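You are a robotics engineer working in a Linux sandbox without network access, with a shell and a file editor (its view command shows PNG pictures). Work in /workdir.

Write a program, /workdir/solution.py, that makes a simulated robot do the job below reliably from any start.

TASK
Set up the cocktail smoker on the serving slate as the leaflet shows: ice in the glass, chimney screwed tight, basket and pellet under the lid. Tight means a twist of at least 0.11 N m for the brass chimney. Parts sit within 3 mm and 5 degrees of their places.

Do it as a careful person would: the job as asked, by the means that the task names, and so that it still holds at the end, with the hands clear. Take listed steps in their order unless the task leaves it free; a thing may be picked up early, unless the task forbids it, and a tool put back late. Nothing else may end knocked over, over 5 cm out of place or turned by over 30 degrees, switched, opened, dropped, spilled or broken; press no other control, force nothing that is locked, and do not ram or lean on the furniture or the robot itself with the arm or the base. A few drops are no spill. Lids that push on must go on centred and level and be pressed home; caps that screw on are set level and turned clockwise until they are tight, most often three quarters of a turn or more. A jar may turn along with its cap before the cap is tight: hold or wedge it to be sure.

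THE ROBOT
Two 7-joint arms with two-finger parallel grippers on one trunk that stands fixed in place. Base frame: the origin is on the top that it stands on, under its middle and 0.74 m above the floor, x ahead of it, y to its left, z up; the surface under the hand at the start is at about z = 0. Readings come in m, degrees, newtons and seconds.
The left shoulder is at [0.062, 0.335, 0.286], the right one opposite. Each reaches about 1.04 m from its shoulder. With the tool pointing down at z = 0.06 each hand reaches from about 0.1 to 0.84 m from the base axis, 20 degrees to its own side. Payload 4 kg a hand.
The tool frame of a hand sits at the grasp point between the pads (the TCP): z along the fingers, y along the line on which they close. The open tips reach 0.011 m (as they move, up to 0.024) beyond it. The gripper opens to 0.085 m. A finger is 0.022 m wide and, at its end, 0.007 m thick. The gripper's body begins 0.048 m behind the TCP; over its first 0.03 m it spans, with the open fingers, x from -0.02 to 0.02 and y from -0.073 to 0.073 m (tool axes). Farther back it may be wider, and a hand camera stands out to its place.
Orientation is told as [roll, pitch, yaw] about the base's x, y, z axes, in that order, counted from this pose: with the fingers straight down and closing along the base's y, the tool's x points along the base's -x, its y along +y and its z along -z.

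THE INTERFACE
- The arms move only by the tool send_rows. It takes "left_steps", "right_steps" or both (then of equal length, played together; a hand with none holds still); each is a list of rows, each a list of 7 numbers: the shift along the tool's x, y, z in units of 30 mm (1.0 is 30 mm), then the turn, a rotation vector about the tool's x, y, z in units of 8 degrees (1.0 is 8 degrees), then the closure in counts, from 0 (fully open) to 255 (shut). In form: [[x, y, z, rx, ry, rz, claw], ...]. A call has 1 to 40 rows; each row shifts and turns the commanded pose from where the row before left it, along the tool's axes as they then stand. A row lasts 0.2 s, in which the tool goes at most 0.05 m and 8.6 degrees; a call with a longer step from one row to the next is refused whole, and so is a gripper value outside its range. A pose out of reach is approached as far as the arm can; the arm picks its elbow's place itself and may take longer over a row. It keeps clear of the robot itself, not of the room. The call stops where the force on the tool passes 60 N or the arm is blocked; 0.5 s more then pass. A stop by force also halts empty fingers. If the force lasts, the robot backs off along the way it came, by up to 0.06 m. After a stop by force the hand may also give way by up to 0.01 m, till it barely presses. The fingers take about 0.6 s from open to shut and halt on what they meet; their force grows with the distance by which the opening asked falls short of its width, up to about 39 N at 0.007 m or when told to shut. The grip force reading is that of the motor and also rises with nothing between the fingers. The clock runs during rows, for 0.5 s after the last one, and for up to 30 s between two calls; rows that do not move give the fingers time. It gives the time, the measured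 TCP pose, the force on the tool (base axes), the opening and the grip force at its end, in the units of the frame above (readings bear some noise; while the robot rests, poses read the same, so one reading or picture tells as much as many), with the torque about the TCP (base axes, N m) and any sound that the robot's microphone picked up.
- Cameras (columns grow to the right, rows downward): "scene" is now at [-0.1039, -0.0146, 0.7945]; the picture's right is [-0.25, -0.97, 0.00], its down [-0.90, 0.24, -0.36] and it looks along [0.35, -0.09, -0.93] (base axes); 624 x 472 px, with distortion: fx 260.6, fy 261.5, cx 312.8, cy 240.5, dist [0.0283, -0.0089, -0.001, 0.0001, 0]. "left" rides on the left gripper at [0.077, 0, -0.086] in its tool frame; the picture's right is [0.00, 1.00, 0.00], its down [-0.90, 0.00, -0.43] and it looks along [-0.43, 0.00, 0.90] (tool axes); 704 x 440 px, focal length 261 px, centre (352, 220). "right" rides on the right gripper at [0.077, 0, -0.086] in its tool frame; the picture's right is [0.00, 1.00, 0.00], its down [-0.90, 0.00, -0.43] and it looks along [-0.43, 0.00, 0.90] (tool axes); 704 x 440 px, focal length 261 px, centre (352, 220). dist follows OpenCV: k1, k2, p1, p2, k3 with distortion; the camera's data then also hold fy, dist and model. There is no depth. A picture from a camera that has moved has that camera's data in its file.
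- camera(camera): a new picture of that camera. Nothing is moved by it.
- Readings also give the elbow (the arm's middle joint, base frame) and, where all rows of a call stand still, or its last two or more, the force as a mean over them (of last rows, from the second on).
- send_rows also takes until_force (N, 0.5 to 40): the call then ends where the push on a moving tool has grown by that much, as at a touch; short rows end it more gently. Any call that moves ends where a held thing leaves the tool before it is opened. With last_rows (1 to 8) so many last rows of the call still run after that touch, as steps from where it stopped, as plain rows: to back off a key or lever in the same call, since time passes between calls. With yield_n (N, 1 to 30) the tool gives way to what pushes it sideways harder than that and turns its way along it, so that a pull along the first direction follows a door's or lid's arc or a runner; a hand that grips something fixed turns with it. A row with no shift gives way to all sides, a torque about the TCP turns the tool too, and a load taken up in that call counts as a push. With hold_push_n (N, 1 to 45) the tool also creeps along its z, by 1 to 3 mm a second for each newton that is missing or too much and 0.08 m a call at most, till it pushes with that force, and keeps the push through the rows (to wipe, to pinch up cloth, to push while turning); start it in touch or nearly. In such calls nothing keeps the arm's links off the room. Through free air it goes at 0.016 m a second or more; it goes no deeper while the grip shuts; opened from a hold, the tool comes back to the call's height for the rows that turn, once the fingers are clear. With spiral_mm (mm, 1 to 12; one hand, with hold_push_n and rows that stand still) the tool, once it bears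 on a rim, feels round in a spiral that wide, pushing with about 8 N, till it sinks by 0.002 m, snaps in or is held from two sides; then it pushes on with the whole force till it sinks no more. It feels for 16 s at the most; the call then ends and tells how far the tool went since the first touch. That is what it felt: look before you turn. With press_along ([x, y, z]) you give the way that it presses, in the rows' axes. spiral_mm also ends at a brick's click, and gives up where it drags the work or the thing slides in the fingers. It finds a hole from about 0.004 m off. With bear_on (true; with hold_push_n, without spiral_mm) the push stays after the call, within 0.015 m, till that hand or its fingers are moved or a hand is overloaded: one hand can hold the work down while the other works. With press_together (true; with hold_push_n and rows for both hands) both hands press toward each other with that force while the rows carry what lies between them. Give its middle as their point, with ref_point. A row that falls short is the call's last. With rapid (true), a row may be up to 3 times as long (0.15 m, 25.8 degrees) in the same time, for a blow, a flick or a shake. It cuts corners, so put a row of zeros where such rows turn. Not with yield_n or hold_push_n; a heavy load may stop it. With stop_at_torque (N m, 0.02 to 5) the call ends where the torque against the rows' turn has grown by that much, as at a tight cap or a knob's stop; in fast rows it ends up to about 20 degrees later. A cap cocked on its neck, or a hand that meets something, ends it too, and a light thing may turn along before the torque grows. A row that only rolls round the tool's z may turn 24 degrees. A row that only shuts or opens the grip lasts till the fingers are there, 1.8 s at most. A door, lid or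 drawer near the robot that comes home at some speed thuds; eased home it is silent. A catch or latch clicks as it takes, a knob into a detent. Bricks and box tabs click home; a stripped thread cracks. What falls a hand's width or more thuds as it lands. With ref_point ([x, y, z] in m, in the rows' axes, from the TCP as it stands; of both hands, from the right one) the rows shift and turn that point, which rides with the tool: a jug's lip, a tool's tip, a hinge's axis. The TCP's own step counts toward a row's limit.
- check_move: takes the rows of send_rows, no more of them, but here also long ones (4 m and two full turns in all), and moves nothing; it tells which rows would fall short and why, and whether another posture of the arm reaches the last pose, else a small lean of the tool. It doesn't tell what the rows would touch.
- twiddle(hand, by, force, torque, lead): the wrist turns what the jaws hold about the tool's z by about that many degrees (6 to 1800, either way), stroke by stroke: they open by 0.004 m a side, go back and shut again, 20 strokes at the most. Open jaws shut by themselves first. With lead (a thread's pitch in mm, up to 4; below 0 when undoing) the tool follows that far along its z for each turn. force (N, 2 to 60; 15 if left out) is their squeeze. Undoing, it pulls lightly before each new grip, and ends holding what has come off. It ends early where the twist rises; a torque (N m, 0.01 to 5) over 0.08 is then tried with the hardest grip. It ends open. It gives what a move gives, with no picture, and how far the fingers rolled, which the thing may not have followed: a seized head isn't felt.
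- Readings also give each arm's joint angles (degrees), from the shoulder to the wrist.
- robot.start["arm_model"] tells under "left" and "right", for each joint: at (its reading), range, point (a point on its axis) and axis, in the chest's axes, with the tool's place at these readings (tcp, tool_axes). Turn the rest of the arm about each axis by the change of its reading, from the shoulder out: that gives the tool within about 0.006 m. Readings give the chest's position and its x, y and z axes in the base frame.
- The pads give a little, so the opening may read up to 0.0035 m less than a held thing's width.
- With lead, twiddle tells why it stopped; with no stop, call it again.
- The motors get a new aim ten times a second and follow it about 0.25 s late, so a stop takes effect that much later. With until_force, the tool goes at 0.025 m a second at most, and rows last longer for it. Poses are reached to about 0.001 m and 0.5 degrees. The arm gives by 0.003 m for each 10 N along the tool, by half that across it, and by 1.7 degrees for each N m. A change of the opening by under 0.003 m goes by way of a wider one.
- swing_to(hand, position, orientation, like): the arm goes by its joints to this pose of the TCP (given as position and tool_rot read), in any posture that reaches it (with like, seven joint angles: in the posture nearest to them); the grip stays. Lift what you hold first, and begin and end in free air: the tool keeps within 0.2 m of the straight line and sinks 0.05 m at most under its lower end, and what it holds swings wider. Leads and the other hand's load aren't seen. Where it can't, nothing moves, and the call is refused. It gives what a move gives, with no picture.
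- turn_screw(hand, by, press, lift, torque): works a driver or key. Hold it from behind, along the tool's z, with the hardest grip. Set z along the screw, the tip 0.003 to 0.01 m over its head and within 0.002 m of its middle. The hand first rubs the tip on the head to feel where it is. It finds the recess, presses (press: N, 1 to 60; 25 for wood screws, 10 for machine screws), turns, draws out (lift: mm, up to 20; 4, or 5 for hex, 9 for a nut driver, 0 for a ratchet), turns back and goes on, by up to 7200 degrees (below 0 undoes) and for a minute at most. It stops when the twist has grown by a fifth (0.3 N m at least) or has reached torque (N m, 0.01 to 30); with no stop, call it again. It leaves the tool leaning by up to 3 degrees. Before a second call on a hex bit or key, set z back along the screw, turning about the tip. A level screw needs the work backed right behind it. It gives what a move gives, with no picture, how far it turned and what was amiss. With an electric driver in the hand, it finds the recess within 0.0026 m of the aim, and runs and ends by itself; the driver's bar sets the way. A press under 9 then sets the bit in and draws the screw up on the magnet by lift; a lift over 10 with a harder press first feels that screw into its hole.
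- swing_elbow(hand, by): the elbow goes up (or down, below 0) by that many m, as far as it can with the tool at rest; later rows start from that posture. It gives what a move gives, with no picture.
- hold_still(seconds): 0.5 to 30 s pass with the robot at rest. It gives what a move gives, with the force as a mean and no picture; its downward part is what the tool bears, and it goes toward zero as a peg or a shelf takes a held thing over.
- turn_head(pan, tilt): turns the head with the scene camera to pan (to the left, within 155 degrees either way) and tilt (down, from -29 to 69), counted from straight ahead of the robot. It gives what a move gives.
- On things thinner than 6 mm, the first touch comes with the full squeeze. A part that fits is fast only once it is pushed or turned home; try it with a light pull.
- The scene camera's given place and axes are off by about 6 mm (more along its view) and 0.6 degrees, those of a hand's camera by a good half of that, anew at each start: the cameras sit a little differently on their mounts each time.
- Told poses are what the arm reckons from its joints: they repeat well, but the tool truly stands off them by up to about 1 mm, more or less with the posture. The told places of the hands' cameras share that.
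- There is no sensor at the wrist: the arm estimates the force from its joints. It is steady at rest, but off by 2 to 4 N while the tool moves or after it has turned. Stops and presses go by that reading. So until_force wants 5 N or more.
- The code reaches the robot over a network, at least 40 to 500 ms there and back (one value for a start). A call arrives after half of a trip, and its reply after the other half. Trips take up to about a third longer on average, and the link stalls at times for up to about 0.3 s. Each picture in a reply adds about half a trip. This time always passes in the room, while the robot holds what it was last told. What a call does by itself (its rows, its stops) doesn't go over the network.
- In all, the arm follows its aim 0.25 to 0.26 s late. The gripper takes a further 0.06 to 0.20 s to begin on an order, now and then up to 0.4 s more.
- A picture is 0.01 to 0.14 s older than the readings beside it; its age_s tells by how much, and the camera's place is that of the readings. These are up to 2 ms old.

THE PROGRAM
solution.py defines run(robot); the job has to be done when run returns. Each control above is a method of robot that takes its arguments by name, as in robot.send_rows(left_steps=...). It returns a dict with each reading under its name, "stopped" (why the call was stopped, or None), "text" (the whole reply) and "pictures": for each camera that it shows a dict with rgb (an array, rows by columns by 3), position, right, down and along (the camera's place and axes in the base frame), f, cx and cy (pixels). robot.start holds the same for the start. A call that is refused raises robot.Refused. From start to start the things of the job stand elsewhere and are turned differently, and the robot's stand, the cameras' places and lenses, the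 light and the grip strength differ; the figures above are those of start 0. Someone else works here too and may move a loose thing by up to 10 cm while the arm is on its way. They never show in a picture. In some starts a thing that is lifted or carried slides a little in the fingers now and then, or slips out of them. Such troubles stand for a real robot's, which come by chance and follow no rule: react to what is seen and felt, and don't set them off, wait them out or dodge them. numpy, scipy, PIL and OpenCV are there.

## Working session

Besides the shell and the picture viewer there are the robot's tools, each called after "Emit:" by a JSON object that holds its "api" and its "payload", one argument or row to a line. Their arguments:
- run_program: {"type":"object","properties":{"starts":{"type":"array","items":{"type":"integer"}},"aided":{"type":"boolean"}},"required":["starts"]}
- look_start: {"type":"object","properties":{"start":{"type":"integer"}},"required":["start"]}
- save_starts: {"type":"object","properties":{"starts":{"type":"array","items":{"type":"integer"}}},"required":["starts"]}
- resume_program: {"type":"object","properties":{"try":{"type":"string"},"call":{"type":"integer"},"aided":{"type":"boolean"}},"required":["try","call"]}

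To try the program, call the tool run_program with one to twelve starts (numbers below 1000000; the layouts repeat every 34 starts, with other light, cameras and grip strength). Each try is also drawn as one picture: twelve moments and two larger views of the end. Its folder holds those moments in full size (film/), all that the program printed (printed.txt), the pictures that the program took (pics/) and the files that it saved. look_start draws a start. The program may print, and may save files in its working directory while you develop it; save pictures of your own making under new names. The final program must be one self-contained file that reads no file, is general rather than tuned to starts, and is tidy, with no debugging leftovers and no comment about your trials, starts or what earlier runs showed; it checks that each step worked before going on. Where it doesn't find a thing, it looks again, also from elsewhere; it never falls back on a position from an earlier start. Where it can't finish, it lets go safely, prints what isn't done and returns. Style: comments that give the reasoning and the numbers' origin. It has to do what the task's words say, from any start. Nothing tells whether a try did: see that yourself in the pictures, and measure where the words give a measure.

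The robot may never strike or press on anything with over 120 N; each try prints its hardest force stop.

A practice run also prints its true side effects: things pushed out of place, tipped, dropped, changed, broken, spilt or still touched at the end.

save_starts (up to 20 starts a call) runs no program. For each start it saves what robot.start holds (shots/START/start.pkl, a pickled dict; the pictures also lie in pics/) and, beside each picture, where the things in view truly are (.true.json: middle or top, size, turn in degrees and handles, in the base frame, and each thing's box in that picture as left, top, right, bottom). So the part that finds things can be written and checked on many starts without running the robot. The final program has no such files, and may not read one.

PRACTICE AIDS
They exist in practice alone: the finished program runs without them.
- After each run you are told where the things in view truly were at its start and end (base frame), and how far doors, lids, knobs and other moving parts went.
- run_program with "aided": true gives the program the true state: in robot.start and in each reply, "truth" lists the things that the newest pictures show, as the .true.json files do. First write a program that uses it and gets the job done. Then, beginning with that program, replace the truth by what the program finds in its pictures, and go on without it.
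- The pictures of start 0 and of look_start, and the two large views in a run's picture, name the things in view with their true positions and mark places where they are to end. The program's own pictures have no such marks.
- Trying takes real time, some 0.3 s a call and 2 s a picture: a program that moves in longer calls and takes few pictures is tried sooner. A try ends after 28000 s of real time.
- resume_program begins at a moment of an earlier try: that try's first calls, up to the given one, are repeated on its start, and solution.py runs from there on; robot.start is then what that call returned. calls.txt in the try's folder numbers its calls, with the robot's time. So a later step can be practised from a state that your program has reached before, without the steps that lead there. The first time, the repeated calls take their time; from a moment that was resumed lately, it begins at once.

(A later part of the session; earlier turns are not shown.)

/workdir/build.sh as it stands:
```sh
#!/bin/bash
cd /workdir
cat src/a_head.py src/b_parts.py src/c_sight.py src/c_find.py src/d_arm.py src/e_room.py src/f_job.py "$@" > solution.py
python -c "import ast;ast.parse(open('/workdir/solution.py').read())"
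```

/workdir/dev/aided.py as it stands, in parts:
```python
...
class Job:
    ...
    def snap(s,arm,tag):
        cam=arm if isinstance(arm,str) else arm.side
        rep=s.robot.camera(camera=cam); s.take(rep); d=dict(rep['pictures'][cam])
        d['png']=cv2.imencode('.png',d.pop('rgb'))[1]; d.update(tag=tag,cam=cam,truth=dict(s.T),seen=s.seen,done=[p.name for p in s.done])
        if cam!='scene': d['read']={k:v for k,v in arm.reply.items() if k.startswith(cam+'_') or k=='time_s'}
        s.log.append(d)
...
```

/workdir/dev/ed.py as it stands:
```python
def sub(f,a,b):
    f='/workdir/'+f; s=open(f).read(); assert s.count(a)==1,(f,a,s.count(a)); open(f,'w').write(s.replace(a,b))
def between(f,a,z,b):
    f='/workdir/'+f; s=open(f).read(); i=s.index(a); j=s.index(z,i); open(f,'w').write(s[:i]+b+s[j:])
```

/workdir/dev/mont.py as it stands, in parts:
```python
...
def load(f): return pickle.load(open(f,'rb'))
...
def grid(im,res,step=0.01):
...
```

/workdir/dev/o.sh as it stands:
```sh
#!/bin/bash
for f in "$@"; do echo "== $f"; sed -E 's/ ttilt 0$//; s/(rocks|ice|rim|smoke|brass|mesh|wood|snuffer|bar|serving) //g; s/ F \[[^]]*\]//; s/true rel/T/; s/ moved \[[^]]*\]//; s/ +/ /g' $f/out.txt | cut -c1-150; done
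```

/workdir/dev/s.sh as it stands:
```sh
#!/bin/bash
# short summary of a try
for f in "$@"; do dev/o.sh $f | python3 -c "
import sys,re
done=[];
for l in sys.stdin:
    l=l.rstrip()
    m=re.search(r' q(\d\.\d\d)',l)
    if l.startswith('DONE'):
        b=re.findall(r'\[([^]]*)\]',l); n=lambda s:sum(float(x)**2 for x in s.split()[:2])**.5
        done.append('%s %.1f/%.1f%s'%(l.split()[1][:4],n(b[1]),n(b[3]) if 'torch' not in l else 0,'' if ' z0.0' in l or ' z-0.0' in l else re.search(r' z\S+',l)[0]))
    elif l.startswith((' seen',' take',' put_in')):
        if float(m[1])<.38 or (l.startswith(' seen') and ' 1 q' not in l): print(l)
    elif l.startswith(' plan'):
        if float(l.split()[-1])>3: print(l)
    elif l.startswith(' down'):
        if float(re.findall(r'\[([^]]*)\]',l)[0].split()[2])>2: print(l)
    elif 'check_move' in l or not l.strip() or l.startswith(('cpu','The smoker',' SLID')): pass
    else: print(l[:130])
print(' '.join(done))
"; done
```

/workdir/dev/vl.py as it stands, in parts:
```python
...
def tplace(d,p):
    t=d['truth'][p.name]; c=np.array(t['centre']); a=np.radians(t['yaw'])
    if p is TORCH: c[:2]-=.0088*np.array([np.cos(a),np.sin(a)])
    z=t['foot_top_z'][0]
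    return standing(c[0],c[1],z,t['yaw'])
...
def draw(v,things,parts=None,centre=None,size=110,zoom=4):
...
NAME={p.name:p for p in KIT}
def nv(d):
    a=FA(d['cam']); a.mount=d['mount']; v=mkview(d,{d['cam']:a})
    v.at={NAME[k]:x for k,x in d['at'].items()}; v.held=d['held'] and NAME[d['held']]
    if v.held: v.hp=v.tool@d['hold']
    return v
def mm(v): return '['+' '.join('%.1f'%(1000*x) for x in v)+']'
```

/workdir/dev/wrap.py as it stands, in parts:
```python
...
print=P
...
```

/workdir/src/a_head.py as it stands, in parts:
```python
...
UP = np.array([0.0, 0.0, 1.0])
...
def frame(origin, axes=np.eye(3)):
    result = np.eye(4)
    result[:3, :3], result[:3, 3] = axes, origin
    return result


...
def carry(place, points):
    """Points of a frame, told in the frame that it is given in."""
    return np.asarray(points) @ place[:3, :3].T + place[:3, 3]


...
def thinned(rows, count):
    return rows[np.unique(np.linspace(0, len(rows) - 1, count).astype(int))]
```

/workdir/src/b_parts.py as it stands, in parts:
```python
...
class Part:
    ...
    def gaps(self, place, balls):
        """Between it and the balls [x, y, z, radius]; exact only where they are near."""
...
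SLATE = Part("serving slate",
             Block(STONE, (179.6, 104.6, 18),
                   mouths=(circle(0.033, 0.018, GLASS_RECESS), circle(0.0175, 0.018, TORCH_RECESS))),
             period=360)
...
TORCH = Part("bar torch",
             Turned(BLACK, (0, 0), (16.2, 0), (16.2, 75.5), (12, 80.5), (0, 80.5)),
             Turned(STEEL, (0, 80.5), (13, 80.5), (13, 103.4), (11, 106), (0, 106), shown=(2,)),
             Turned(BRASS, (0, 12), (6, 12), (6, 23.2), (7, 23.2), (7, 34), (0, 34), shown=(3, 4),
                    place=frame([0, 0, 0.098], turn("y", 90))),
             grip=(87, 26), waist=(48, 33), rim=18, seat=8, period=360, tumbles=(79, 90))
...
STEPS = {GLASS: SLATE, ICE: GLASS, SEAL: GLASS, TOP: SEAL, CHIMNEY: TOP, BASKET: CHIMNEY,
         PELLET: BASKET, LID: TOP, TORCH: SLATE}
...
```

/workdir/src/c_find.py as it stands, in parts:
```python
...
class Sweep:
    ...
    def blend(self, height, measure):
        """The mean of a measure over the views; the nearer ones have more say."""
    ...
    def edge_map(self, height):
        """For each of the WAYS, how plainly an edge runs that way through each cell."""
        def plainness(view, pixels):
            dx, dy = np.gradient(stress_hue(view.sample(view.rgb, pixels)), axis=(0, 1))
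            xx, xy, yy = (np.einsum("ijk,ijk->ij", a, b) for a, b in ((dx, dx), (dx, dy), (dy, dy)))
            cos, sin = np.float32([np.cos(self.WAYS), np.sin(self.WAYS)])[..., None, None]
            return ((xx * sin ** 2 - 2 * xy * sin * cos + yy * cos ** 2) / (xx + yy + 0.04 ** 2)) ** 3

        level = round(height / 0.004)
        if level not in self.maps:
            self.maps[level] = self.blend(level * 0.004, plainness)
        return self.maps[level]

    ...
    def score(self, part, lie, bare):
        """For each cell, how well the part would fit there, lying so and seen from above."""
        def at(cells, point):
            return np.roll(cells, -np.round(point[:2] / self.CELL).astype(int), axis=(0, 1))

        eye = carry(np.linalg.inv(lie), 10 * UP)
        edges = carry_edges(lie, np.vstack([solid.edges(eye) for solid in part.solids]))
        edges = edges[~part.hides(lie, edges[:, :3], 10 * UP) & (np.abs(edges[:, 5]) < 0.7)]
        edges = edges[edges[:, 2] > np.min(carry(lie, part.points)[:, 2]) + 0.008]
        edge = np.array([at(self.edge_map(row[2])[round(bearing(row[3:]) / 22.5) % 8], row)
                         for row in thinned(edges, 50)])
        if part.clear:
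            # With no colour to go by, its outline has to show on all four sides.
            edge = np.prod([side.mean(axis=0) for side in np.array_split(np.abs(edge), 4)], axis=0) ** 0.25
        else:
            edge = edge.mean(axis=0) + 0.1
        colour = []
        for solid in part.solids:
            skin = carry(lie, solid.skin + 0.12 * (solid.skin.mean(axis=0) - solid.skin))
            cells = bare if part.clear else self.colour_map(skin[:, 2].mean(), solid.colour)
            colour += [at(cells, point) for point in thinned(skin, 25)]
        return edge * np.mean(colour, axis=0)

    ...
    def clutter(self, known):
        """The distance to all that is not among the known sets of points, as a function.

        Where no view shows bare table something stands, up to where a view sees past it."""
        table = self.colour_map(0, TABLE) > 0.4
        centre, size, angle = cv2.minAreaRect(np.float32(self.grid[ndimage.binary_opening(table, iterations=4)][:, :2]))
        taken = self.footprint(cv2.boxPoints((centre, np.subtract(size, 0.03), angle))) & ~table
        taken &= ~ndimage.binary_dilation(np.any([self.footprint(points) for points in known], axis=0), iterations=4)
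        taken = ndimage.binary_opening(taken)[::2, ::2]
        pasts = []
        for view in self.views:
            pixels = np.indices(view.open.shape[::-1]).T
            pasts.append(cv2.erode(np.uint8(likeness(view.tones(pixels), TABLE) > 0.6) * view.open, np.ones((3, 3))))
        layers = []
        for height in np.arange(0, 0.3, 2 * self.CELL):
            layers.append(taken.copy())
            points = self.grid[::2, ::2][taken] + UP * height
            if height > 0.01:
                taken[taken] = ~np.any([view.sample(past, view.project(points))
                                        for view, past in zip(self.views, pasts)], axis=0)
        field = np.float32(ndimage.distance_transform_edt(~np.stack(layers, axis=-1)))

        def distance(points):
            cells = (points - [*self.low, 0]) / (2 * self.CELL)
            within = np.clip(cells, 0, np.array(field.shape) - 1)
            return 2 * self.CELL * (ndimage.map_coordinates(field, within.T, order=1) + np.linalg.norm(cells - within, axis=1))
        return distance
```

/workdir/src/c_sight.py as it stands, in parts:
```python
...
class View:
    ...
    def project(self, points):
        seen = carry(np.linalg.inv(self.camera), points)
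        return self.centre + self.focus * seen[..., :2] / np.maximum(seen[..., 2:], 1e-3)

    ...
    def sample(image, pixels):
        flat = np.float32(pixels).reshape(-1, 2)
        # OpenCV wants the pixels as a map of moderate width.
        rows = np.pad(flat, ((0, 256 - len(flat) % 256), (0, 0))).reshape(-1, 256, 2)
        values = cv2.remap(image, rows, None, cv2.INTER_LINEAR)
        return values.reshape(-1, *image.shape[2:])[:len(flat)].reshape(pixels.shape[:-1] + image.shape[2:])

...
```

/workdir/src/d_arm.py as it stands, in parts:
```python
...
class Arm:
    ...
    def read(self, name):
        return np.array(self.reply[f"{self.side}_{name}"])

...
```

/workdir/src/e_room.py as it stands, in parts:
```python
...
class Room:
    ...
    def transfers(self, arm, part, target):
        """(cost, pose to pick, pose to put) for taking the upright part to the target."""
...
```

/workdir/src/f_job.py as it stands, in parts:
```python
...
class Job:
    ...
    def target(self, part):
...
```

View /workdir/dev/v.png

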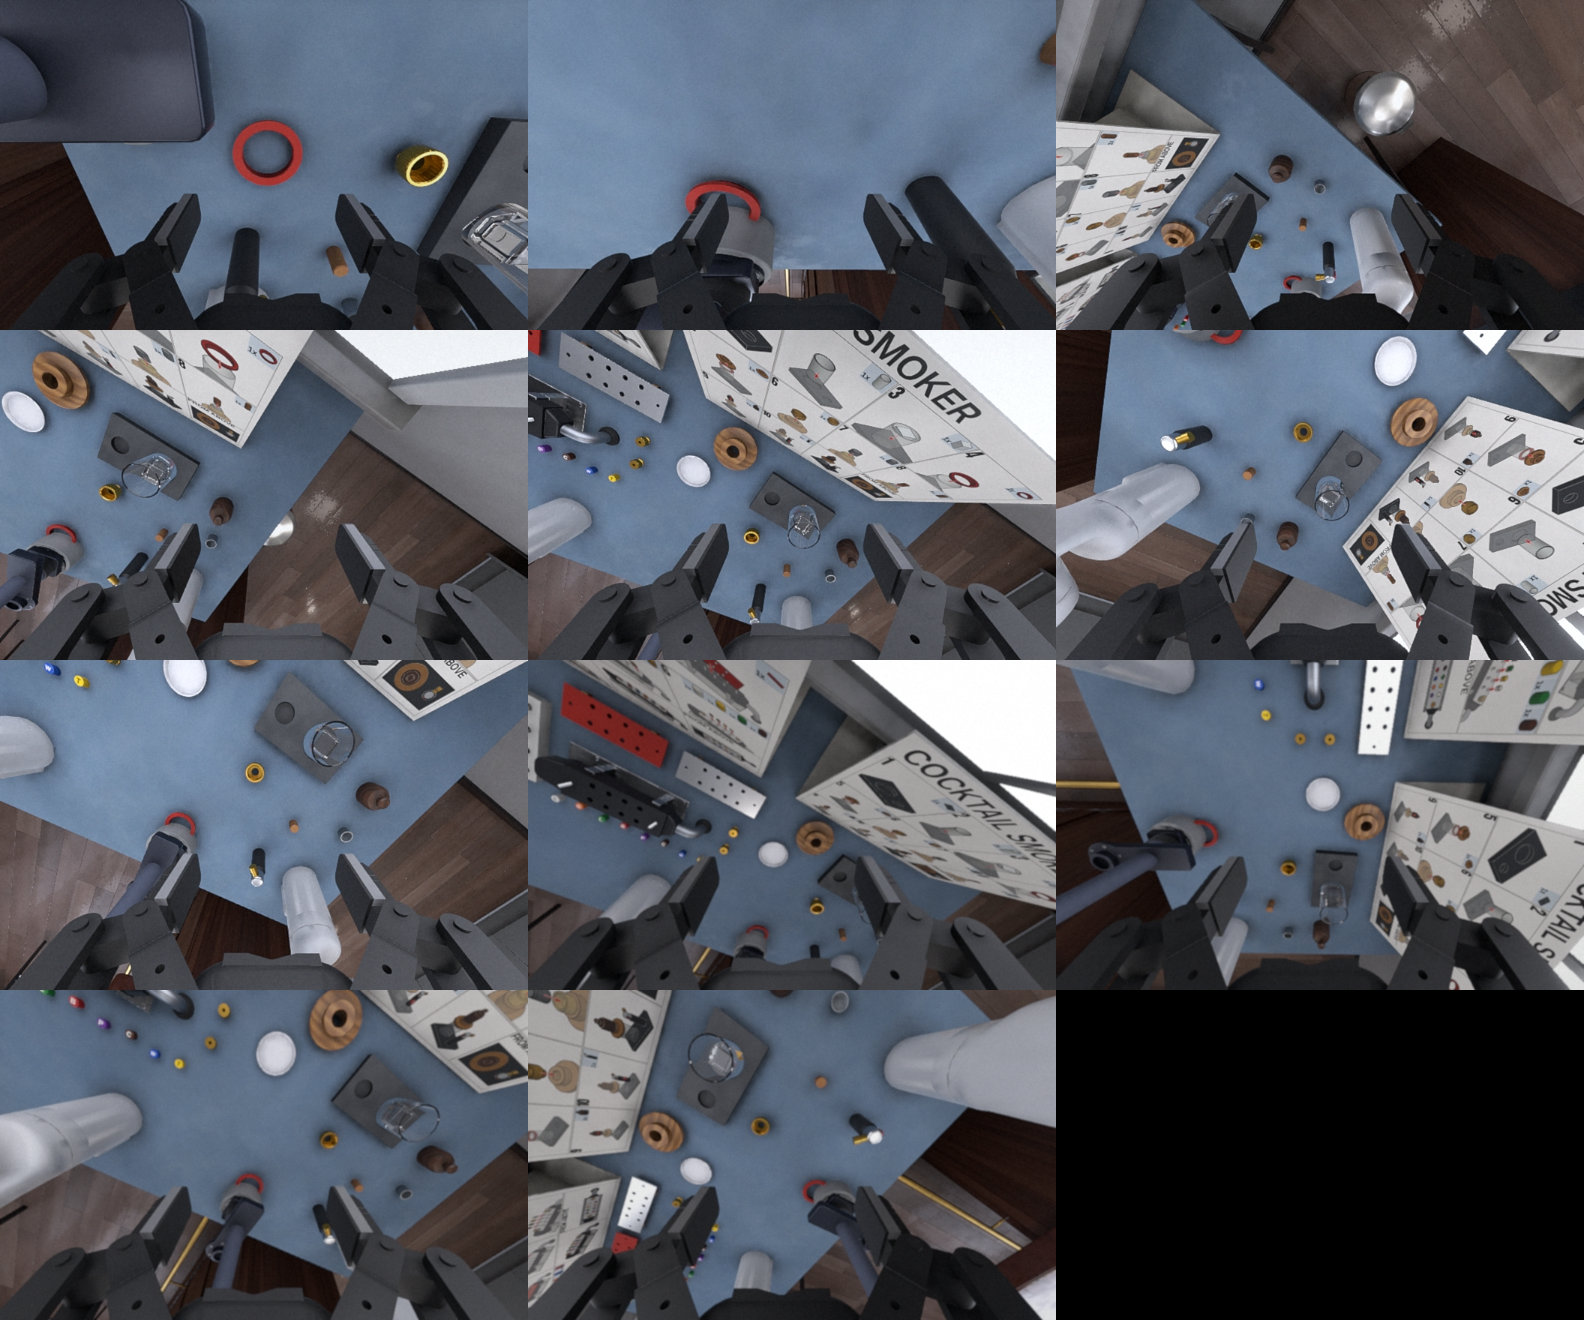

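```bash
cd /workdir/dev && python - <<'E'
from ed import *
f='src/c_find.py'
sub(f,'"""For each of the WAYS, how plainly an edge runs that way through each cell."""','"""For each of the WAYS, how plainly an edge runs that way through each cell, from 0 to 255."""')
sub(f,'self.maps[level] = self.blend(level * 0.004, plainness)','self.maps[level] = np.uint8(255 * self.blend(level * 0.004, plainness) + 0.5)')
sub(f,'''            edge = np.prod([side.mean(axis=0) for side in np.array_split(np.abs(edge), 4)], axis=0) ** 0.25
        else:
            edge = edge.mean(axis=0) + 0.1
''','''            edge = np.prod([side.mean(axis=0, dtype=np.float32) for side in np.array_split(edge, 4)], axis=0) ** 0.25
        else:
            edge = edge.mean(axis=0, dtype=np.float32) + 25    # the right colour alone counts a tenth
''')
between(f,'''        layers = []
''','''        return distance''','''        level_gaps, field = [], []    # in cells: within each layer, and to any layer up to it
        for height in np.arange(0, 0.3, 2 * self.CELL):
            level_gaps.insert(0, np.minimum(cv2.distanceTransform(np.uint8(~taken), cv2.DIST_L2, 0), 1000))
            field.append(np.min([np.hypot(gaps, below) for below, gaps in enumerate(level_gaps)], axis=0))
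            points = self.grid[::2, ::2][taken] + UP * height
            if height > 0.01:
                taken[taken] = ~np.any([view.sample(past, view.project(points))
                                        for view, past in zip(self.views, pasts)], axis=0)
        field, corner, cell = np.stack(field, axis=-1), [*self.low, 0], 2 * self.CELL

        def distance(points):
            cells = (points - corner) / cell
            within = np.clip(cells, 0, np.array(field.shape) - 1)
            return cell * (ndimage.map_coordinates(field, within.T, order=1) + np.linalg.norm(cells - within, axis=1))
''')
E
cd /workdir; export OMP_NUM_THREADS=1; cat >> dev/mem.py <<'E'
f=[x.cell_contents for x in c.__closure__ if isinstance(x.cell_contents,np.ndarray)][0]
e=ndimage.distance_transform_edt(f>0); print(f.dtype,np.abs(e-f).max())
E
python dev/mem.py; sed -i 's/np.hypot(gaps, below)/np.hypot(gaps, below)/' src/c_find.py
```

```text
import peak MB 85 now 85 cpu 0.4
log peak MB 126 now 126 cpu 0.4
views peak MB 168 now 168 cpu 0.6
smoke top 0.60 [374.8 -105.9 -0.2] peak MB 231 now 203 cpu 3.1
rim seal 0.74 [161.0 -114.9 0.0] peak MB 243 now 188 cpu 5.5
snuffer lid 0.56 [163.2 -393.0 0.0] peak MB 246 now 237 cpu 8.0
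brass chimney 0.53 [149.4 -261.1 -0.0] peak MB 246 now 238 cpu 8.5
ice dish 0.76 [280.2 -45.3 -0.2] peak MB 246 now 238 cpu 9.0
bar torch 0.64 [254.6 -439.6 0.1] peak MB 365 now 308 cpu 27.4
wood pellet 0.62 [391.1 -355.4 -0.1] peak MB 365 now 308 cpu 28.0
mesh basket 0.64 [360.9 -433.9 -0.1] peak MB 365 now 308 cpu 28.9
clutter peak MB 365 now 308 cpu 30.0
49 {dtype('uint8'), dtype('float32')} 57
float32 5.048827119935595e-06
```

```bash
cd /workdir; export OMP_NUM_THREADS=1; cat > dev/mc.py <<'E'
exec(open('/workdir/dev/vl.py').read())
import pickle,re
runs={}
for f in sorted(glob.glob('runs/*/snap.pkl')):
    k=int(re.search(r'start(\d+)',f)[1])%34
    if int(f[5:8])>=26 and int(f[5:8]) not in(27,28,29,30,31,33,34,35): runs[k]=f
class R: start={s+'_'+k:v for s in('left','right') for k,v in dict(grip_width=.085,position=[.4,0,.3],tool_rot=[0,0,0]).items()}
arms=[Arm(R,'right'),Arm(R,'left')]
def room_of(f):
    S=pickle.load(open(f,'rb')); d=S[min(S)]; room=Room(); room.at={NAME[k]:x for k,x in d['at'].items()}; field=d['field']
    def distance(points):
        cells=(points-[-.1,-.6,0])/.004; w=np.clip(cells,0,np.array(field.shape)-1)
        return .004*(ndimage.map_coordinates(field,w.T,order=1)+np.linalg.norm(cells-w,axis=1))
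    room.clutter=distance; J=Job.__new__(Job); J.room=room; J.arms=arms; return J
if __name__=='__main__':
  rng=np.random.default_rng(int(sys.argv[1])); out=[]
  for k,f in sorted(runs.items()):
    J=room_of(f); room=J.room
    for p in STEPS:
        old=room.at[p]
        for n in range(2):
            for t in range(100):
                a=rng.uniform(0,2*np.pi); pl=frame(rng.uniform(.05,.1)*np.array([np.cos(a),np.sin(a),0]))@old
                pts=carry(pl,thinned(p.points,200)); balls=np.column_stack([pts,0*pts[:,0]])
                g=min(room.clutter(pts).min(),*[o.gaps(x,balls).min() for o,x in room.at.items() if o is not p],*[np.hypot(pts[:,0]-.06,pts[:,1]-y).min()-.047 for y in(.33,-.33)])
                if g>.004 and pl[0,3]>0: break
            room.at[p]=pl
            c=min([99]+[o[0] for arm in arms for o in room.transfers(arm,p,J.target(p))])
            out.append((k,p.name,pl,g,c))
            if c>8: print(k,p.name,mm(pl[:2,3]),'gap %.0f cost %.1f'%(1000*g,c),flush=True)
        room.at[p]=J.target(p)
  pickle.dump(out,open('dev/mc%s.pkl'%sys.argv[1],'wb')); c=np.array([o[-1] for o in out]); print(sorted(runs),len(c),[(t,(c>t).mean()) for t in(3,8,20)])
E
(timeout 560 python dev/mc.py 0 > dev/mc0.txt 2>&1 &  timeout 560 python dev/mc.py 1 > dev/mc1.txt 2>&1; wait); cat dev/mc0.txt dev/mc1.txt
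```

```text
15 bar torch [55.8 -20.1] gap 141 cost 26.4
16 rim seal [49.6 24.6] gap 124 cost 18.9
20 bar torch [31.9 -66.5] gap 158 cost 17.0
28 bar torch [192.5 -457.7] gap 25 cost 99.0
30 ice block [496.3 166.2] gap 7 cost 13.8
30 ice block [510.4 172.0] gap 12 cost 14.9
[1, 4, 6, 7, 8, 9, 11, 12, 14, 15, 16, 17, 18, 19, 20, 21, 22, 23, 24, 25, 26, 27, 28, 29, 30, 32, 33] 486 [(3, np.float64(0.1522633744855967)), (8, np.float64(0.012345679012345678)), (20, np.float64(0.00411522633744856))]
4 mesh basket [80.5 -5.3] gap 118 cost 14.9
20 bar torch [26.4 -24.2] gap 168 cost 61.9
21 rocks glass [60.5 12.5] gap 74 cost 8.3
21 bar torch [511.0 -260.4] gap 5 cost 27.6
22 rim seal [66.1 -2.8] gap 90 cost 17.6
24 bar torch [67.8 45.7] gap 150 cost 15.9
26 wood pellet [66.1 26.2] gap 48 cost 25.0
27 ice block [552.4 76.4] gap 14 cost 20.6
27 ice block [556.5 90.0] gap 4 cost 21.9
28 bar torch [160.1 -467.4] gap 7 cost 99.0
30 ice block [476.5 176.8] gap 11 cost 17.1
30 ice block [499.1 176.5] gap 17 cost 8.8
30 brass chimney [22.2 2.2] gap 44 cost 60.0
[1, 4, 6, 7, 8, 9, 11, 12, 14, 15, 16, 17, 18, 19, 20, 21, 22, 23, 24, 25, 26, 27, 28, 29, 30, 32, 33] 486 [(3, np.float64(0.15843621399176955)), (8, np.float64(0.026748971193415638)), (20, np.float64(0.01440329218106996))]
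```

```bash
cd /workdir && ./build.sh dev/wrap.py && (for i in $(seq 1 200); do ps -eo rss,comm --sort=-rss | sed -n 2,4p | tr '\n' ' '; free -m | sed -n 2p | awk '{print $3}'; sleep 8; done > dev/rss.txt 2>&1 &)
```

```text
(no output)
```

Emit:
{"api": "run_program", "payload": {
  "starts": [3431,3400,3402,3403,3405,3410,3413],
  "aided": true
}}

```text
start 3431: the program ran to its end; ended at 1202 s after 596 calls; force stops 0; side effects: none; picture: runs/038_start3431/film.png
truly, at the start (base frame, m): serving slate middle [0.362, -0.131, 0.009], turned 86.0 degrees; rocks glass middle [0.206, 0.178, 0.042], turned 162.0 degrees; ice block middle [0.231, 0.023, 0.018], turned 155.0 degrees; rim seal middle [0.102, -0.073, 0.006], turned 134.0 degrees; smoke top middle [0.425, 0.045, 0.018], turned -90.0 degrees; mesh basket middle [0.234, -0.333, 0.012], turned -79.0 degrees; wood pellet middle [0.191, -0.216, 0.016], turned -168.0 degrees; snuffer lid middle [0.335, -0.315, 0.035], turned 34.0 degrees; bar torch middle [0.082, -0.185, 0.054], turned 48.0 degrees; brass chimney middle [0.249, -0.08, 0.014], turned 151.0 degrees; smoker leaflet middle [0.579, -0.075, 0.133], turned -90.0 degrees; ice dish middle [0.33, 0.105, 0.005], turned -90.0 degrees; button plate middle [0.425, 0.28, 0.014], turned -90.0 degrees; plate rest middle [0.425, 0.28, 0.006], turned -90.0 degrees; thumb nut middle [0.34, 0.215, 0.01], turned -90.0 degrees; thumb nut middle [0.285, 0.215, 0.01], turned -90.0 degrees
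truly, at the end (base frame, m): serving slate middle [0.362, -0.131, 0.009], turned 86.0 degrees; rocks glass middle [0.361, -0.16, 0.05], turned 101.0 degrees; smoke top middle [0.36, -0.16, 0.106], turned -3.0 degrees; snuffer lid middle [0.36, -0.159, 0.159], turned 41.0 degrees; bar torch middle [0.357, -0.074, 0.062], turned 176.0 degrees; valve holder middle [0.32, 0.645, 0.009], turned -90.0 degrees
The smoker is set up.
cpu 79 pics 105

start 3400: the program ran to its end; ended at 1056 s after 539 calls; force stops 0; side effects: none; picture: runs/038_start3400/film.png
truly, at the start (base frame, m): serving slate middle [0.304, -0.097, 0.009], turned -96.0 degrees; rocks glass middle [0.145, 0.086, 0.042], turned -87.0 degrees; ice block middle [0.412, 0.135, 0.018], turned 158.0 degrees; rim seal middle [0.168, -0.161, 0.006], turned 35.0 degrees; smoke top middle [0.425, 0.045, 0.018], turned -90.0 degrees; mesh basket middle [0.219, 0.07, 0.012], turned -167.0 degrees; wood pellet middle [0.258, -0.293, 0.016], turned -129.0 degrees; snuffer lid middle [0.434, -0.062, 0.035], turned -76.0 degrees; bar torch middle [0.409, -0.317, 0.054], turned -111.0 degrees; brass chimney middle [0.425, -0.186, 0.014], turned 18.0 degrees; smoker leaflet middle [0.579, -0.075, 0.133], turned -90.0 degrees; ice dish middle [0.33, 0.105, 0.005], turned -90.0 degrees; button plate middle [0.425, 0.28, 0.014], turned -90.0 degrees; thumb nut middle [0.34, 0.215, 0.01], turned -90.0 degrees; plate rest middle [0.425, 0.28, 0.006], turned -90.0 degrees; thumb nut middle [0.285, 0.215, 0.01], turned -90.0 degrees
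truly, at the end (base frame, m): serving slate middle [0.304, -0.097, 0.009], turned -96.0 degrees; rocks glass middle [0.308, -0.069, 0.05], turned -130.0 degrees; smoke top middle [0.308, -0.069, 0.106], turned -42.0 degrees; snuffer lid middle [0.308, -0.069, 0.159], turned -3.0 degrees; bar torch middle [0.307, -0.155, 0.062], turned -4.0 degrees; valve holder middle [0.32, 0.645, 0.009], turned -90.0 degrees
The smoker is set up.
cpu 71 pics 95

start 3402: the program ran to its end; ended at 906 s after 519 calls; force stops 0; side effects: none; picture: runs/038_start3402/film.png
truly, at the start (base frame, m): serving slate middle [0.352, -0.153, 0.009], turned -83.0 degrees; rocks glass middle [0.257, 0.14, 0.042], turned -81.0 degrees; ice block middle [0.221, 0.014, 0.018], turned 107.0 degrees; rim seal middle [0.182, -0.332, 0.006], turned -10.0 degrees; smoke top middle [0.158, -0.131, 0.018], turned 77.0 degrees; mesh basket middle [0.163, -0.006, 0.012], turned -69.0 degrees; wood pellet middle [0.465, -0.04, 0.016], turned -160.0 degrees; snuffer lid middle [0.472, -0.186, 0.035], turned 20.0 degrees; bar torch middle [0.387, -0.299, 0.054], turned 143.0 degrees; brass chimney middle [0.351, -0.406, 0.014], turned 131.0 degrees; smoker leaflet middle [0.629, -0.125, 0.133], turned -90.0 degrees; ice dish middle [0.38, 0.055, 0.005], turned -90.0 degrees; button plate middle [0.475, 0.23, 0.014], turned -90.0 degrees; thumb nut middle [0.39, 0.165, 0.01], turned -90.0 degrees; plate rest middle [0.475, 0.23, 0.006], turned -90.0 degrees; thumb nut middle [0.335, 0.165, 0.01], turned -90.0 degrees
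truly, at the end (base frame, m): serving slate middle [0.352, -0.152, 0.009], turned -83.0 degrees; rocks glass middle [0.348, -0.123, 0.05], turned -129.0 degrees; smoke top middle [0.349, -0.124, 0.106], turned 72.0 degrees; snuffer lid middle [0.349, -0.124, 0.159], turned -81.0 degrees; bar torch middle [0.368, -0.209, 0.062], turned 7.0 degrees
The smoker is set up.
cpu 68 pics 91

start 3403: the program ran to its end; ended at 1126 s after 598 calls; force stops 0; side effects: none; picture: runs/038_start3403/film.png
truly, at the start (base frame, m): serving slate middle [0.285, -0.151, 0.009], turned -77.0 degrees; rocks glass middle [0.231, 0.035, 0.042], turned -88.0 degrees; ice block middle [0.038, -0.125, 0.018], turned 24.0 degrees; rim seal middle [0.144, -0.163, 0.006], turned 79.0 degrees; smoke top middle [0.425, -0.055, 0.018], turned -90.0 degrees; mesh basket middle [0.41, -0.223, 0.012], turned -77.0 degrees; wood pellet middle [0.182, -0.231, 0.016], turned -178.0 degrees; snuffer lid middle [0.282, -0.351, 0.035], turned 48.0 degrees; bar torch middle [0.372, -0.307, 0.054], turned 119.0 degrees; brass chimney middle [0.175, -0.369, 0.014], turned -1.0 degrees; smoker leaflet middle [0.579, -0.175, 0.133], turned -90.0 degrees; button plate middle [0.425, 0.18, 0.014], turned -90.0 degrees; ice dish middle [0.33, 0.005, 0.005], turned -90.0 degrees; plate rest middle [0.425, 0.18, 0.006], turned -90.0 degrees; thumb nut middle [0.34, 0.115, 0.01], turned -90.0 degrees; soda gun leaflet middle [0.579, 0.33, 0.133], turned -90.0 degrees
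truly, at the end (base frame, m): serving slate middle [0.285, -0.151, 0.009], turned -77.0 degrees; rocks glass middle [0.28, -0.124, 0.05], turned -109.0 degrees; smoke top middle [0.279, -0.125, 0.106], turned -36.0 degrees; snuffer lid middle [0.279, -0.124, 0.159], turned 64.0 degrees; bar torch middle [0.307, -0.205, 0.062], turned 14.0 degrees
brass chimney: the brass chimney is not where it was; looking again
The smoker is set up.
cpu 91 pics 105

start 3405: the program ran to its end; ended at 1133 s after 623 calls; force stops 0; side effects: none; picture: runs/038_start3405/film.png
truly, at the start (base frame, m): serving slate middle [0.275, -0.145, 0.009], turned 83.0 degrees; rocks glass middle [0.118, 0.064, 0.042], turned -109.0 degrees; ice block middle [0.417, 0.083, 0.018], turned -62.0 degrees; rim seal middle [0.032, -0.217, 0.006], turned -30.0 degrees; smoke top middle [0.425, -0.005, 0.018], turned -90.0 degrees; mesh basket middle [0.377, -0.119, 0.012], turned 79.0 degrees; wood pellet middle [0.407, -0.2, 0.016], turned 8.0 degrees; snuffer lid middle [0.161, -0.113, 0.035], turned 91.0 degrees; bar torch middle [0.37, -0.419, 0.054], turned -136.0 degrees; brass chimney middle [0.145, -0.204, 0.014], turned 0.0 degrees; smoker leaflet middle [0.579, -0.125, 0.133], turned -90.0 degrees; button plate middle [0.425, 0.23, 0.014], turned -90.0 degrees; plate rest middle [0.425, 0.23, 0.006], turned -90.0 degrees; thumb nut middle [0.34, 0.165, 0.01], turned -90.0 degrees; ice dish middle [0.33, 0.055, 0.005], turned -90.0 degrees; soda gun leaflet middle [0.579, 0.38, 0.133], turned -90.0 degrees
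truly, at the end (base frame, m): serving slate middle [0.275, -0.145, 0.009], turned 83.0 degrees; rocks glass middle [0.273, -0.174, 0.05], turned -155.0 degrees; smoke top middle [0.272, -0.173, 0.106], turned 130.0 degrees; snuffer lid middle [0.272, -0.173, 0.159], turned 89.0 degrees; bar torch middle [0.274, -0.087, 0.062], turned 172.0 degrees
The smoker is set up.
cpu 68 pics 95

start 3410: the program ran to its end; ended at 1326 s after 651 calls; force stops 0; side effects: none; picture: runs/038_start3410/film.png
truly, at the start (base frame, m): serving slate middle [0.233, -0.252, 0.009], turned -89.0 degrees; rocks glass middle [0.155, 0.039, 0.042], turned 111.0 degrees; ice block middle [0.27, -0.054, 0.022], turned -88.0 degrees; rim seal middle [0.105, -0.12, 0.006], turned 94.0 degrees; smoke top middle [0.372, -0.081, 0.018], turned -88.0 degrees; mesh basket middle [0.366, -0.309, 0.012], turned 24.0 degrees; wood pellet middle [0.046, -0.253, 0.016], turned 69.0 degrees; snuffer lid middle [0.363, -0.186, 0.035], turned 11.0 degrees; bar torch middle [0.194, -0.436, 0.054], turned 24.0 degrees; brass chimney middle [0.108, -0.241, 0.014], turned 48.0 degrees; smoker leaflet middle [0.531, -0.226, 0.133], turned -90.0 degrees; button plate middle [0.375, 0.13, 0.014], turned -90.0 degrees; soda gun leaflet middle [0.529, 0.28, 0.133], turned -90.0 degrees; plate rest middle [0.375, 0.13, 0.006], turned -90.0 degrees; thumb nut middle [0.29, 0.065, 0.01], turned -90.0 degrees; ice dish middle [0.27, -0.054, 0.005], turned -100.0 degrees
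truly, at the end (base frame, m): serving slate middle [0.233, -0.252, 0.009], turned -89.0 degrees; rocks glass middle [0.234, -0.225, 0.05], turned 71.0 degrees; smoke top middle [0.234, -0.224, 0.106], turned -159.0 degrees; mesh basket middle [0.234, -0.224, 0.14], turned 19.0 degrees; wood pellet middle [0.235, -0.224, 0.147], turned 68.0 degrees; snuffer lid middle [0.235, -0.224, 0.159], turned 4.0 degrees; bar torch middle [0.244, -0.31, 0.062], turned 0.0 degrees; brass chimney middle [0.234, -0.224, 0.128], turned -136.0 degrees
wood pellet: stopped in row 20 (left hand): the held thing left the to
The smoker is set up.
cpu 88 pics 112

start 3413: the program ran to its end; ended at 1046 s after 547 calls; force stops 0; side effects: none; picture: runs/038_start3413/film.png
truly, at the start (base frame, m): serving slate middle [0.353, -0.119, 0.009], turned -91.0 degrees; rocks glass middle [0.114, 0.046, 0.042], turned 25.0 degrees; ice block middle [0.541, 0.123, 0.018], turned -171.0 degrees; rim seal middle [0.274, 0.061, 0.006], turned -152.0 degrees; smoke top middle [0.475, -0.005, 0.018], turned -90.0 degrees; mesh basket middle [0.431, -0.348, 0.012], turned -54.0 degrees; wood pellet middle [0.488, -0.29, 0.016], turned -147.0 degrees; snuffer lid middle [0.368, -0.28, 0.035], turned 22.0 degrees; bar torch middle [0.128, -0.066, 0.054], turned -165.0 degrees; brass chimney middle [0.159, -0.141, 0.014], turned 157.0 degrees; thumb nut middle [0.39, 0.165, 0.01], turned -90.0 degrees; ice dish middle [0.38, 0.055, 0.005], turned -90.0 degrees; button plate middle [0.475, 0.23, 0.014], turned -90.0 degrees; thumb nut middle [0.335, 0.165, 0.01], turned -90.0 degrees; plate rest middle [0.475, 0.23, 0.006], turned -90.0 degrees; smoker leaflet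 middle [0.629, -0.125, 0.133], turned -90.0 degrees
truly, at the end (base frame, m): serving slate middle [0.354, -0.119, 0.009], turned -91.0 degrees; rocks glass middle [0.356, -0.091, 0.05], turned 11.0 degrees; smoke top middle [0.355, -0.092, 0.106], turned -15.0 degrees; snuffer lid middle [0.355, -0.091, 0.159], turned 42.0 degrees; bar torch middle [0.361, -0.178, 0.062], turned -1.0 degrees
smoke top: the smoke top is not found; looking again
The smoker is set up.
cpu 83 pics 104
```

```bash
cd /workdir; dev/s.sh runs/038*; awk '{print $NF}' dev/rss.txt | sort -n | tail -1; sort -n dev/rss.txt | tail -1; dev/o.sh runs/038_start3431 | sed -n '/DONE block/,/DONE seal/p'; dev/o.sh runs/038_start3413 | sed -n '/DONE seal/,/DONE top/p'
```

```text
== runs/038_start3400
 twists [0.39 0.33 0.19] g 29.2
glas 0.2/0.2 bloc 0.0/0.2 seal 0.0/0.2 top 0.0/0.2 chim 0.0/1.1 bask 1.0/1.6 pell 0.0/1.4 lid 0.0/1.1 torc 0.4/0.0
== runs/038_start3402
 twists [0.17 0.16 0.26] g 26.4
glas 0.6/0.6 bloc 1.4/1.3 seal 1.0/0.4 top 1.0/0.6 chim 0.0/0.9 bask 1.0/0.4 pell 1.0/0.4 lid 0.0/0.4 torc 0.5/0.0
== runs/038_start3403
 down [0.8 -0.3 6.4] T[1.0 -1.0] z6.0
chimney: the chimney is not where it was; looking again
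 chart chimney q0.46 [182.0 -318.0 -0.0] tilt 0 err[-1.0 0.0 -0.0]
 twists [0.21 0.3 0.09] g 22.7
glas 1.5/1.5 bloc 1.0/1.3 seal 1.0/0.8 top 1.0/1.5 chim 0.0/1.3 bask 1.0/1.5 pell 1.0/1.3 lid 1.0/0.4 torc 0.6/0.0
== runs/038_start3405
 #178 send_rows ['left hand out of reach, approached as far as the arm can: row 8 (row 8: the arm would meet the other']
 twists [0.21 0.09 0.08 0.12 0.02 0.23 0.16 0.07] g 23.7
 twists [0.21 0.25 0.15] g 23.8
glas 0.9/0.9 bloc 1.0/1.0 seal 0.0/0.9 top 1.0/1.6 chim 0.0/0.4 bask 1.0/1.4 pell 1.4/0.9 lid 0.0/0.4 torc 1.0/0.0
== runs/038_start3410
 chart block q0.28 [270.2 -54.0 4.1] tilt 0 err[0.2 -0.0 0.1] y1.1
 seen block l v23 1 q0.34 [270.3 -53.7 4.1] tilt 0.2 err[0.3 0.3 0.1] y-0.9
 down [-0.1 0.4 6.8] T[0.0 1.0] z6.0
 twists [0.28 0.18 0.17] g 44.7
 #369 send_rows ['left hand out of reach, approached as far as the arm can: row 3 (row 3: joint 4 at its end (1 is at ']
 #423 send_rows ['left hand out of reach, approached as far as the arm can: row 13 (row 13: joint 6 at its end (1 is a']
 #437 send_rows ['heard: thud, thud', 'stopped in row 20 (left hand): the held thing left the tool; the commanded pose is now the 
pellet: stopped in row 20 (left hand): the held thing left the tool; the commanded pose is now the measured one; looking again
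 chart pellet q0.57 [22.7 113.1 9.8] tilt 90 miderr[-0.2 -0.4 -0.2] ttilt 90
 seen pellet r v80 26 q0.70 [10.1 142.6 10.4] tilt 89.5 miderr[-0.6 0.3 0.5] ttilt 90
 seen pellet r v84 26 q0.63 [106.5 119.8 10.1] tilt 89.6 miderr[-0.9 -0.1 0.2] ttilt 90
 seen pellet r v88 26 q0.65 [358.6 -439.6 0.3] tilt 0.7 miderr[-1.3 0.4 -0.0] ttilt 180
glas 1.1/1.1 bloc 1.4/1.5 seal 0.0/1.1 top 1.0/2.1 chim 0.0/1.5 bask 1.0/1.8 pell 1.0/2.5 lid 1.0/2.5 torc 1.2/0.0
== runs/038_start3413
 plan right [368. -15.] [179. -15.] cost 10.9
 seen top r v41 1 q0.07 [476.1 -7.5 0.1] tilt 0.1 err[9.1 -31.5 0.1]
 seen top r v41 3 q0.08 [476.3 -7.4 33.3] tilt 177.9 err[9.3 -31.4 33.3]
top: the top is not found; looking again
 chart top q0.62 [467.8 23.8 0.1] tilt 0 err[0.8 -0.2 0.1]
 twists [0.23 0.24 0.04] g 28.5
glas 1.8/1.8 bloc 1.4/0.5 seal 0.0/1.8 top 0.0/1.8 chim 0.0/1.1 bask 0.0/1.1 pell 1.0/0.5 lid 1.0/0.5 torc 1.2/0.0
== runs/038_start3431
 take block v25 q0.34 err[0.6 -0.2 0.0] y-1.8
 seen block r v29 1 q0.32 [361.8 -155.9 22.0] tilt 0.0 err[0.8 6.1 0.0] y0.4
 seen block r v29 7 q0.53 [360.9 -162.7 22.0] tilt 0.0 err[-0.1 -0.7 0.0] y-0.2
 down [0.5 -1.0 4.8] T[1.0 -1.0] z1.0
 twists [0.19 0.28 0.27] g 22.8
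 seen torch l v91 1 q0.34 [367.0 -74.0 7.3] tilt 1.8 err[2.2 -0.6 -0.7] y0.4
 seen torch l v91 43 q0.36 [368.1 -75.2 8.7] tilt 2.3 err[3.3 -1.7 0.7] y0.9
 take torch v93 q0.31 err[3.3 -1.8 0.3] y0.5
 down [-0.1 0.1 6.8] T[-1.3 1.5] z9.0
 seen torch l v97 1 q0.35 [367.0 -73.6 7.1] tilt 1.5 err[1.2 0.3 -0.9] y0.4
 seen torch l v97 43 q0.35 [367.0 -73.6 7.1] tilt 1.5 err[1.2 0.3 -0.9] y0.4
glas 1.3/1.3 bloc 1.4/1.1 seal 0.0/1.0 top 0.0/1.0 chim 0.0/1.1 bask 1.0/1.5 pell 1.0/1.1 lid 1.0/0.1 torc 1.5/0.0
2040
330928 python3.13 273976 python3.13 271856 python3.13 1902
DONE block off [-1.5 -1.6 0.0] T[-1.0 -1.0] z0.0 axis [-0.1 -0.9] [-0.0 -1.1] t 330.2 #150
 seen seal r v33 1 q0.72 [102.7 -73.8 0.1] tilt 0.1 err[0.7 -0.8 0.1]
 plan left [135. -5.] [116. -5.] cost 0.3
 take seal v35 q0.65 err[-0.2 -1.0 0.1]
 put_in glass v38 q0.51 err[0.1 -0.3 1.2]
 down [0.5 -1.0 4.8] T[1.0 -1.0] z1.0
 down [-1.7 -0.0 -0.6] T[0.0 0.0] z0.0
 seen seal l v39 1 q0.75 [358.7 -159.2 84.9] tilt 0.7 err[-0.3 -0.2 -0.1]
DONE seal off [0.3 -0.0 -0.1] T[0.0 0.0] z0.0 axis [-1.1 -0.1] [-1.0 -0.1] t 432.2 #195
DONE seal off [0.5 0.6 0.2] T[0.0 0.0] z0.0 axis [1.1 0.8] [1.5 1.0] t 405.7 #192
 seen top r v41 1 q0.07 [476.1 -7.5 0.1] tilt 0.1 err[9.1 -31.5 0.1]
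 seen top r v41 3 q0.08 [476.3 -7.4 33.3] tilt 177.9 err[9.3 -31.4 33.3]
top: the top is not found; looking again
 chart top q0.62 [467.8 23.8 0.1] tilt 0 err[0.8 -0.2 0.1]
 seen top l v52 1 q0.65 [467.0 23.8 0.1] tilt 0.1 err[-0.0 -0.2 0.1]
 plan left [29. 0.] [134. 0.] cost 0.3
 take top v54 q0.62 err[-0.0 -0.3 0.0]
 put_in seal v57 q0.73 err[-0.1 0.6 0.8]
 down [0.2 -0.1 -0.0] T[0.0 0.0] z0.0
 seen top l v58 1 q0.64 [354.7 -89.3 88.3] tilt 0.3 err[-0.3 0.7 0.3]
DONE top off [-0.1 -0.0 0.3] T[0.0 0.0] z0.0 axis [1.1 0.8] [1.5 1.0] t 542.3 #266
```

```bash
cd /workdir && export OMP_NUM_THREADS=1 && cat > dev/t1.py <<'E'
exec(open('/workdir/dev/vl.py').read())
import pickle
L=pickle.load(open('runs/038_start3410/log.pkl','rb')); ims=[]
for i in (80,81,82,84,85,86,88,66):
    d=L[i]; v=nv(d); t=d['truth']['wood pellet']; print(i,d['tag'],t if i in(80,88) else t['tilt'])
    ims.append(draw(v,{},centre=np.array(t['centre']),size=100,zoom=4))
L=pickle.load(open('runs/038_start3431/log.pkl','rb'))
for i in (91,92,93,97):
    d=L[i]; v=nv(d); T={TORCH:tplace(d,TORCH),SLATE:tplace(d,SLATE)}
    ims.append(draw(v,T,[TORCH],centre=carry(T[TORCH],UP*.06),size=200,zoom=2))
cv2.imwrite('dev/v.png',np.vstack([np.hstack(ims[i:i+4]) for i in (0,4,8)]))
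E
python dev/t1.py
```

```text
80 look_closely/inspect/find {'name': 'wood pellet', 'centre': [0.017, 0.128, 0.01], 'size': [0.02, 0.02, 0.032], 'yaw': -156.0, 'tilt': 90, 'foot_top_z': [-0.002, 0.021]}
81 look_closely/inspect/find 90
82 take/stand_up/advance 90
84 look_closely/inspect/find 90
85 look_closely/inspect/find 90
86 take/stand_up/advance 90
88 look_closely/inspect/find {'name': 'wood pellet', 'centre': [0.36, -0.44, 0.016], 'size': [0.02, 0.02, 0.032], 'yaw': 11.0, 'tilt': 180, 'foot_top_z': [0.0, 0.032]}
66 look_closely/inspect/find 0
```

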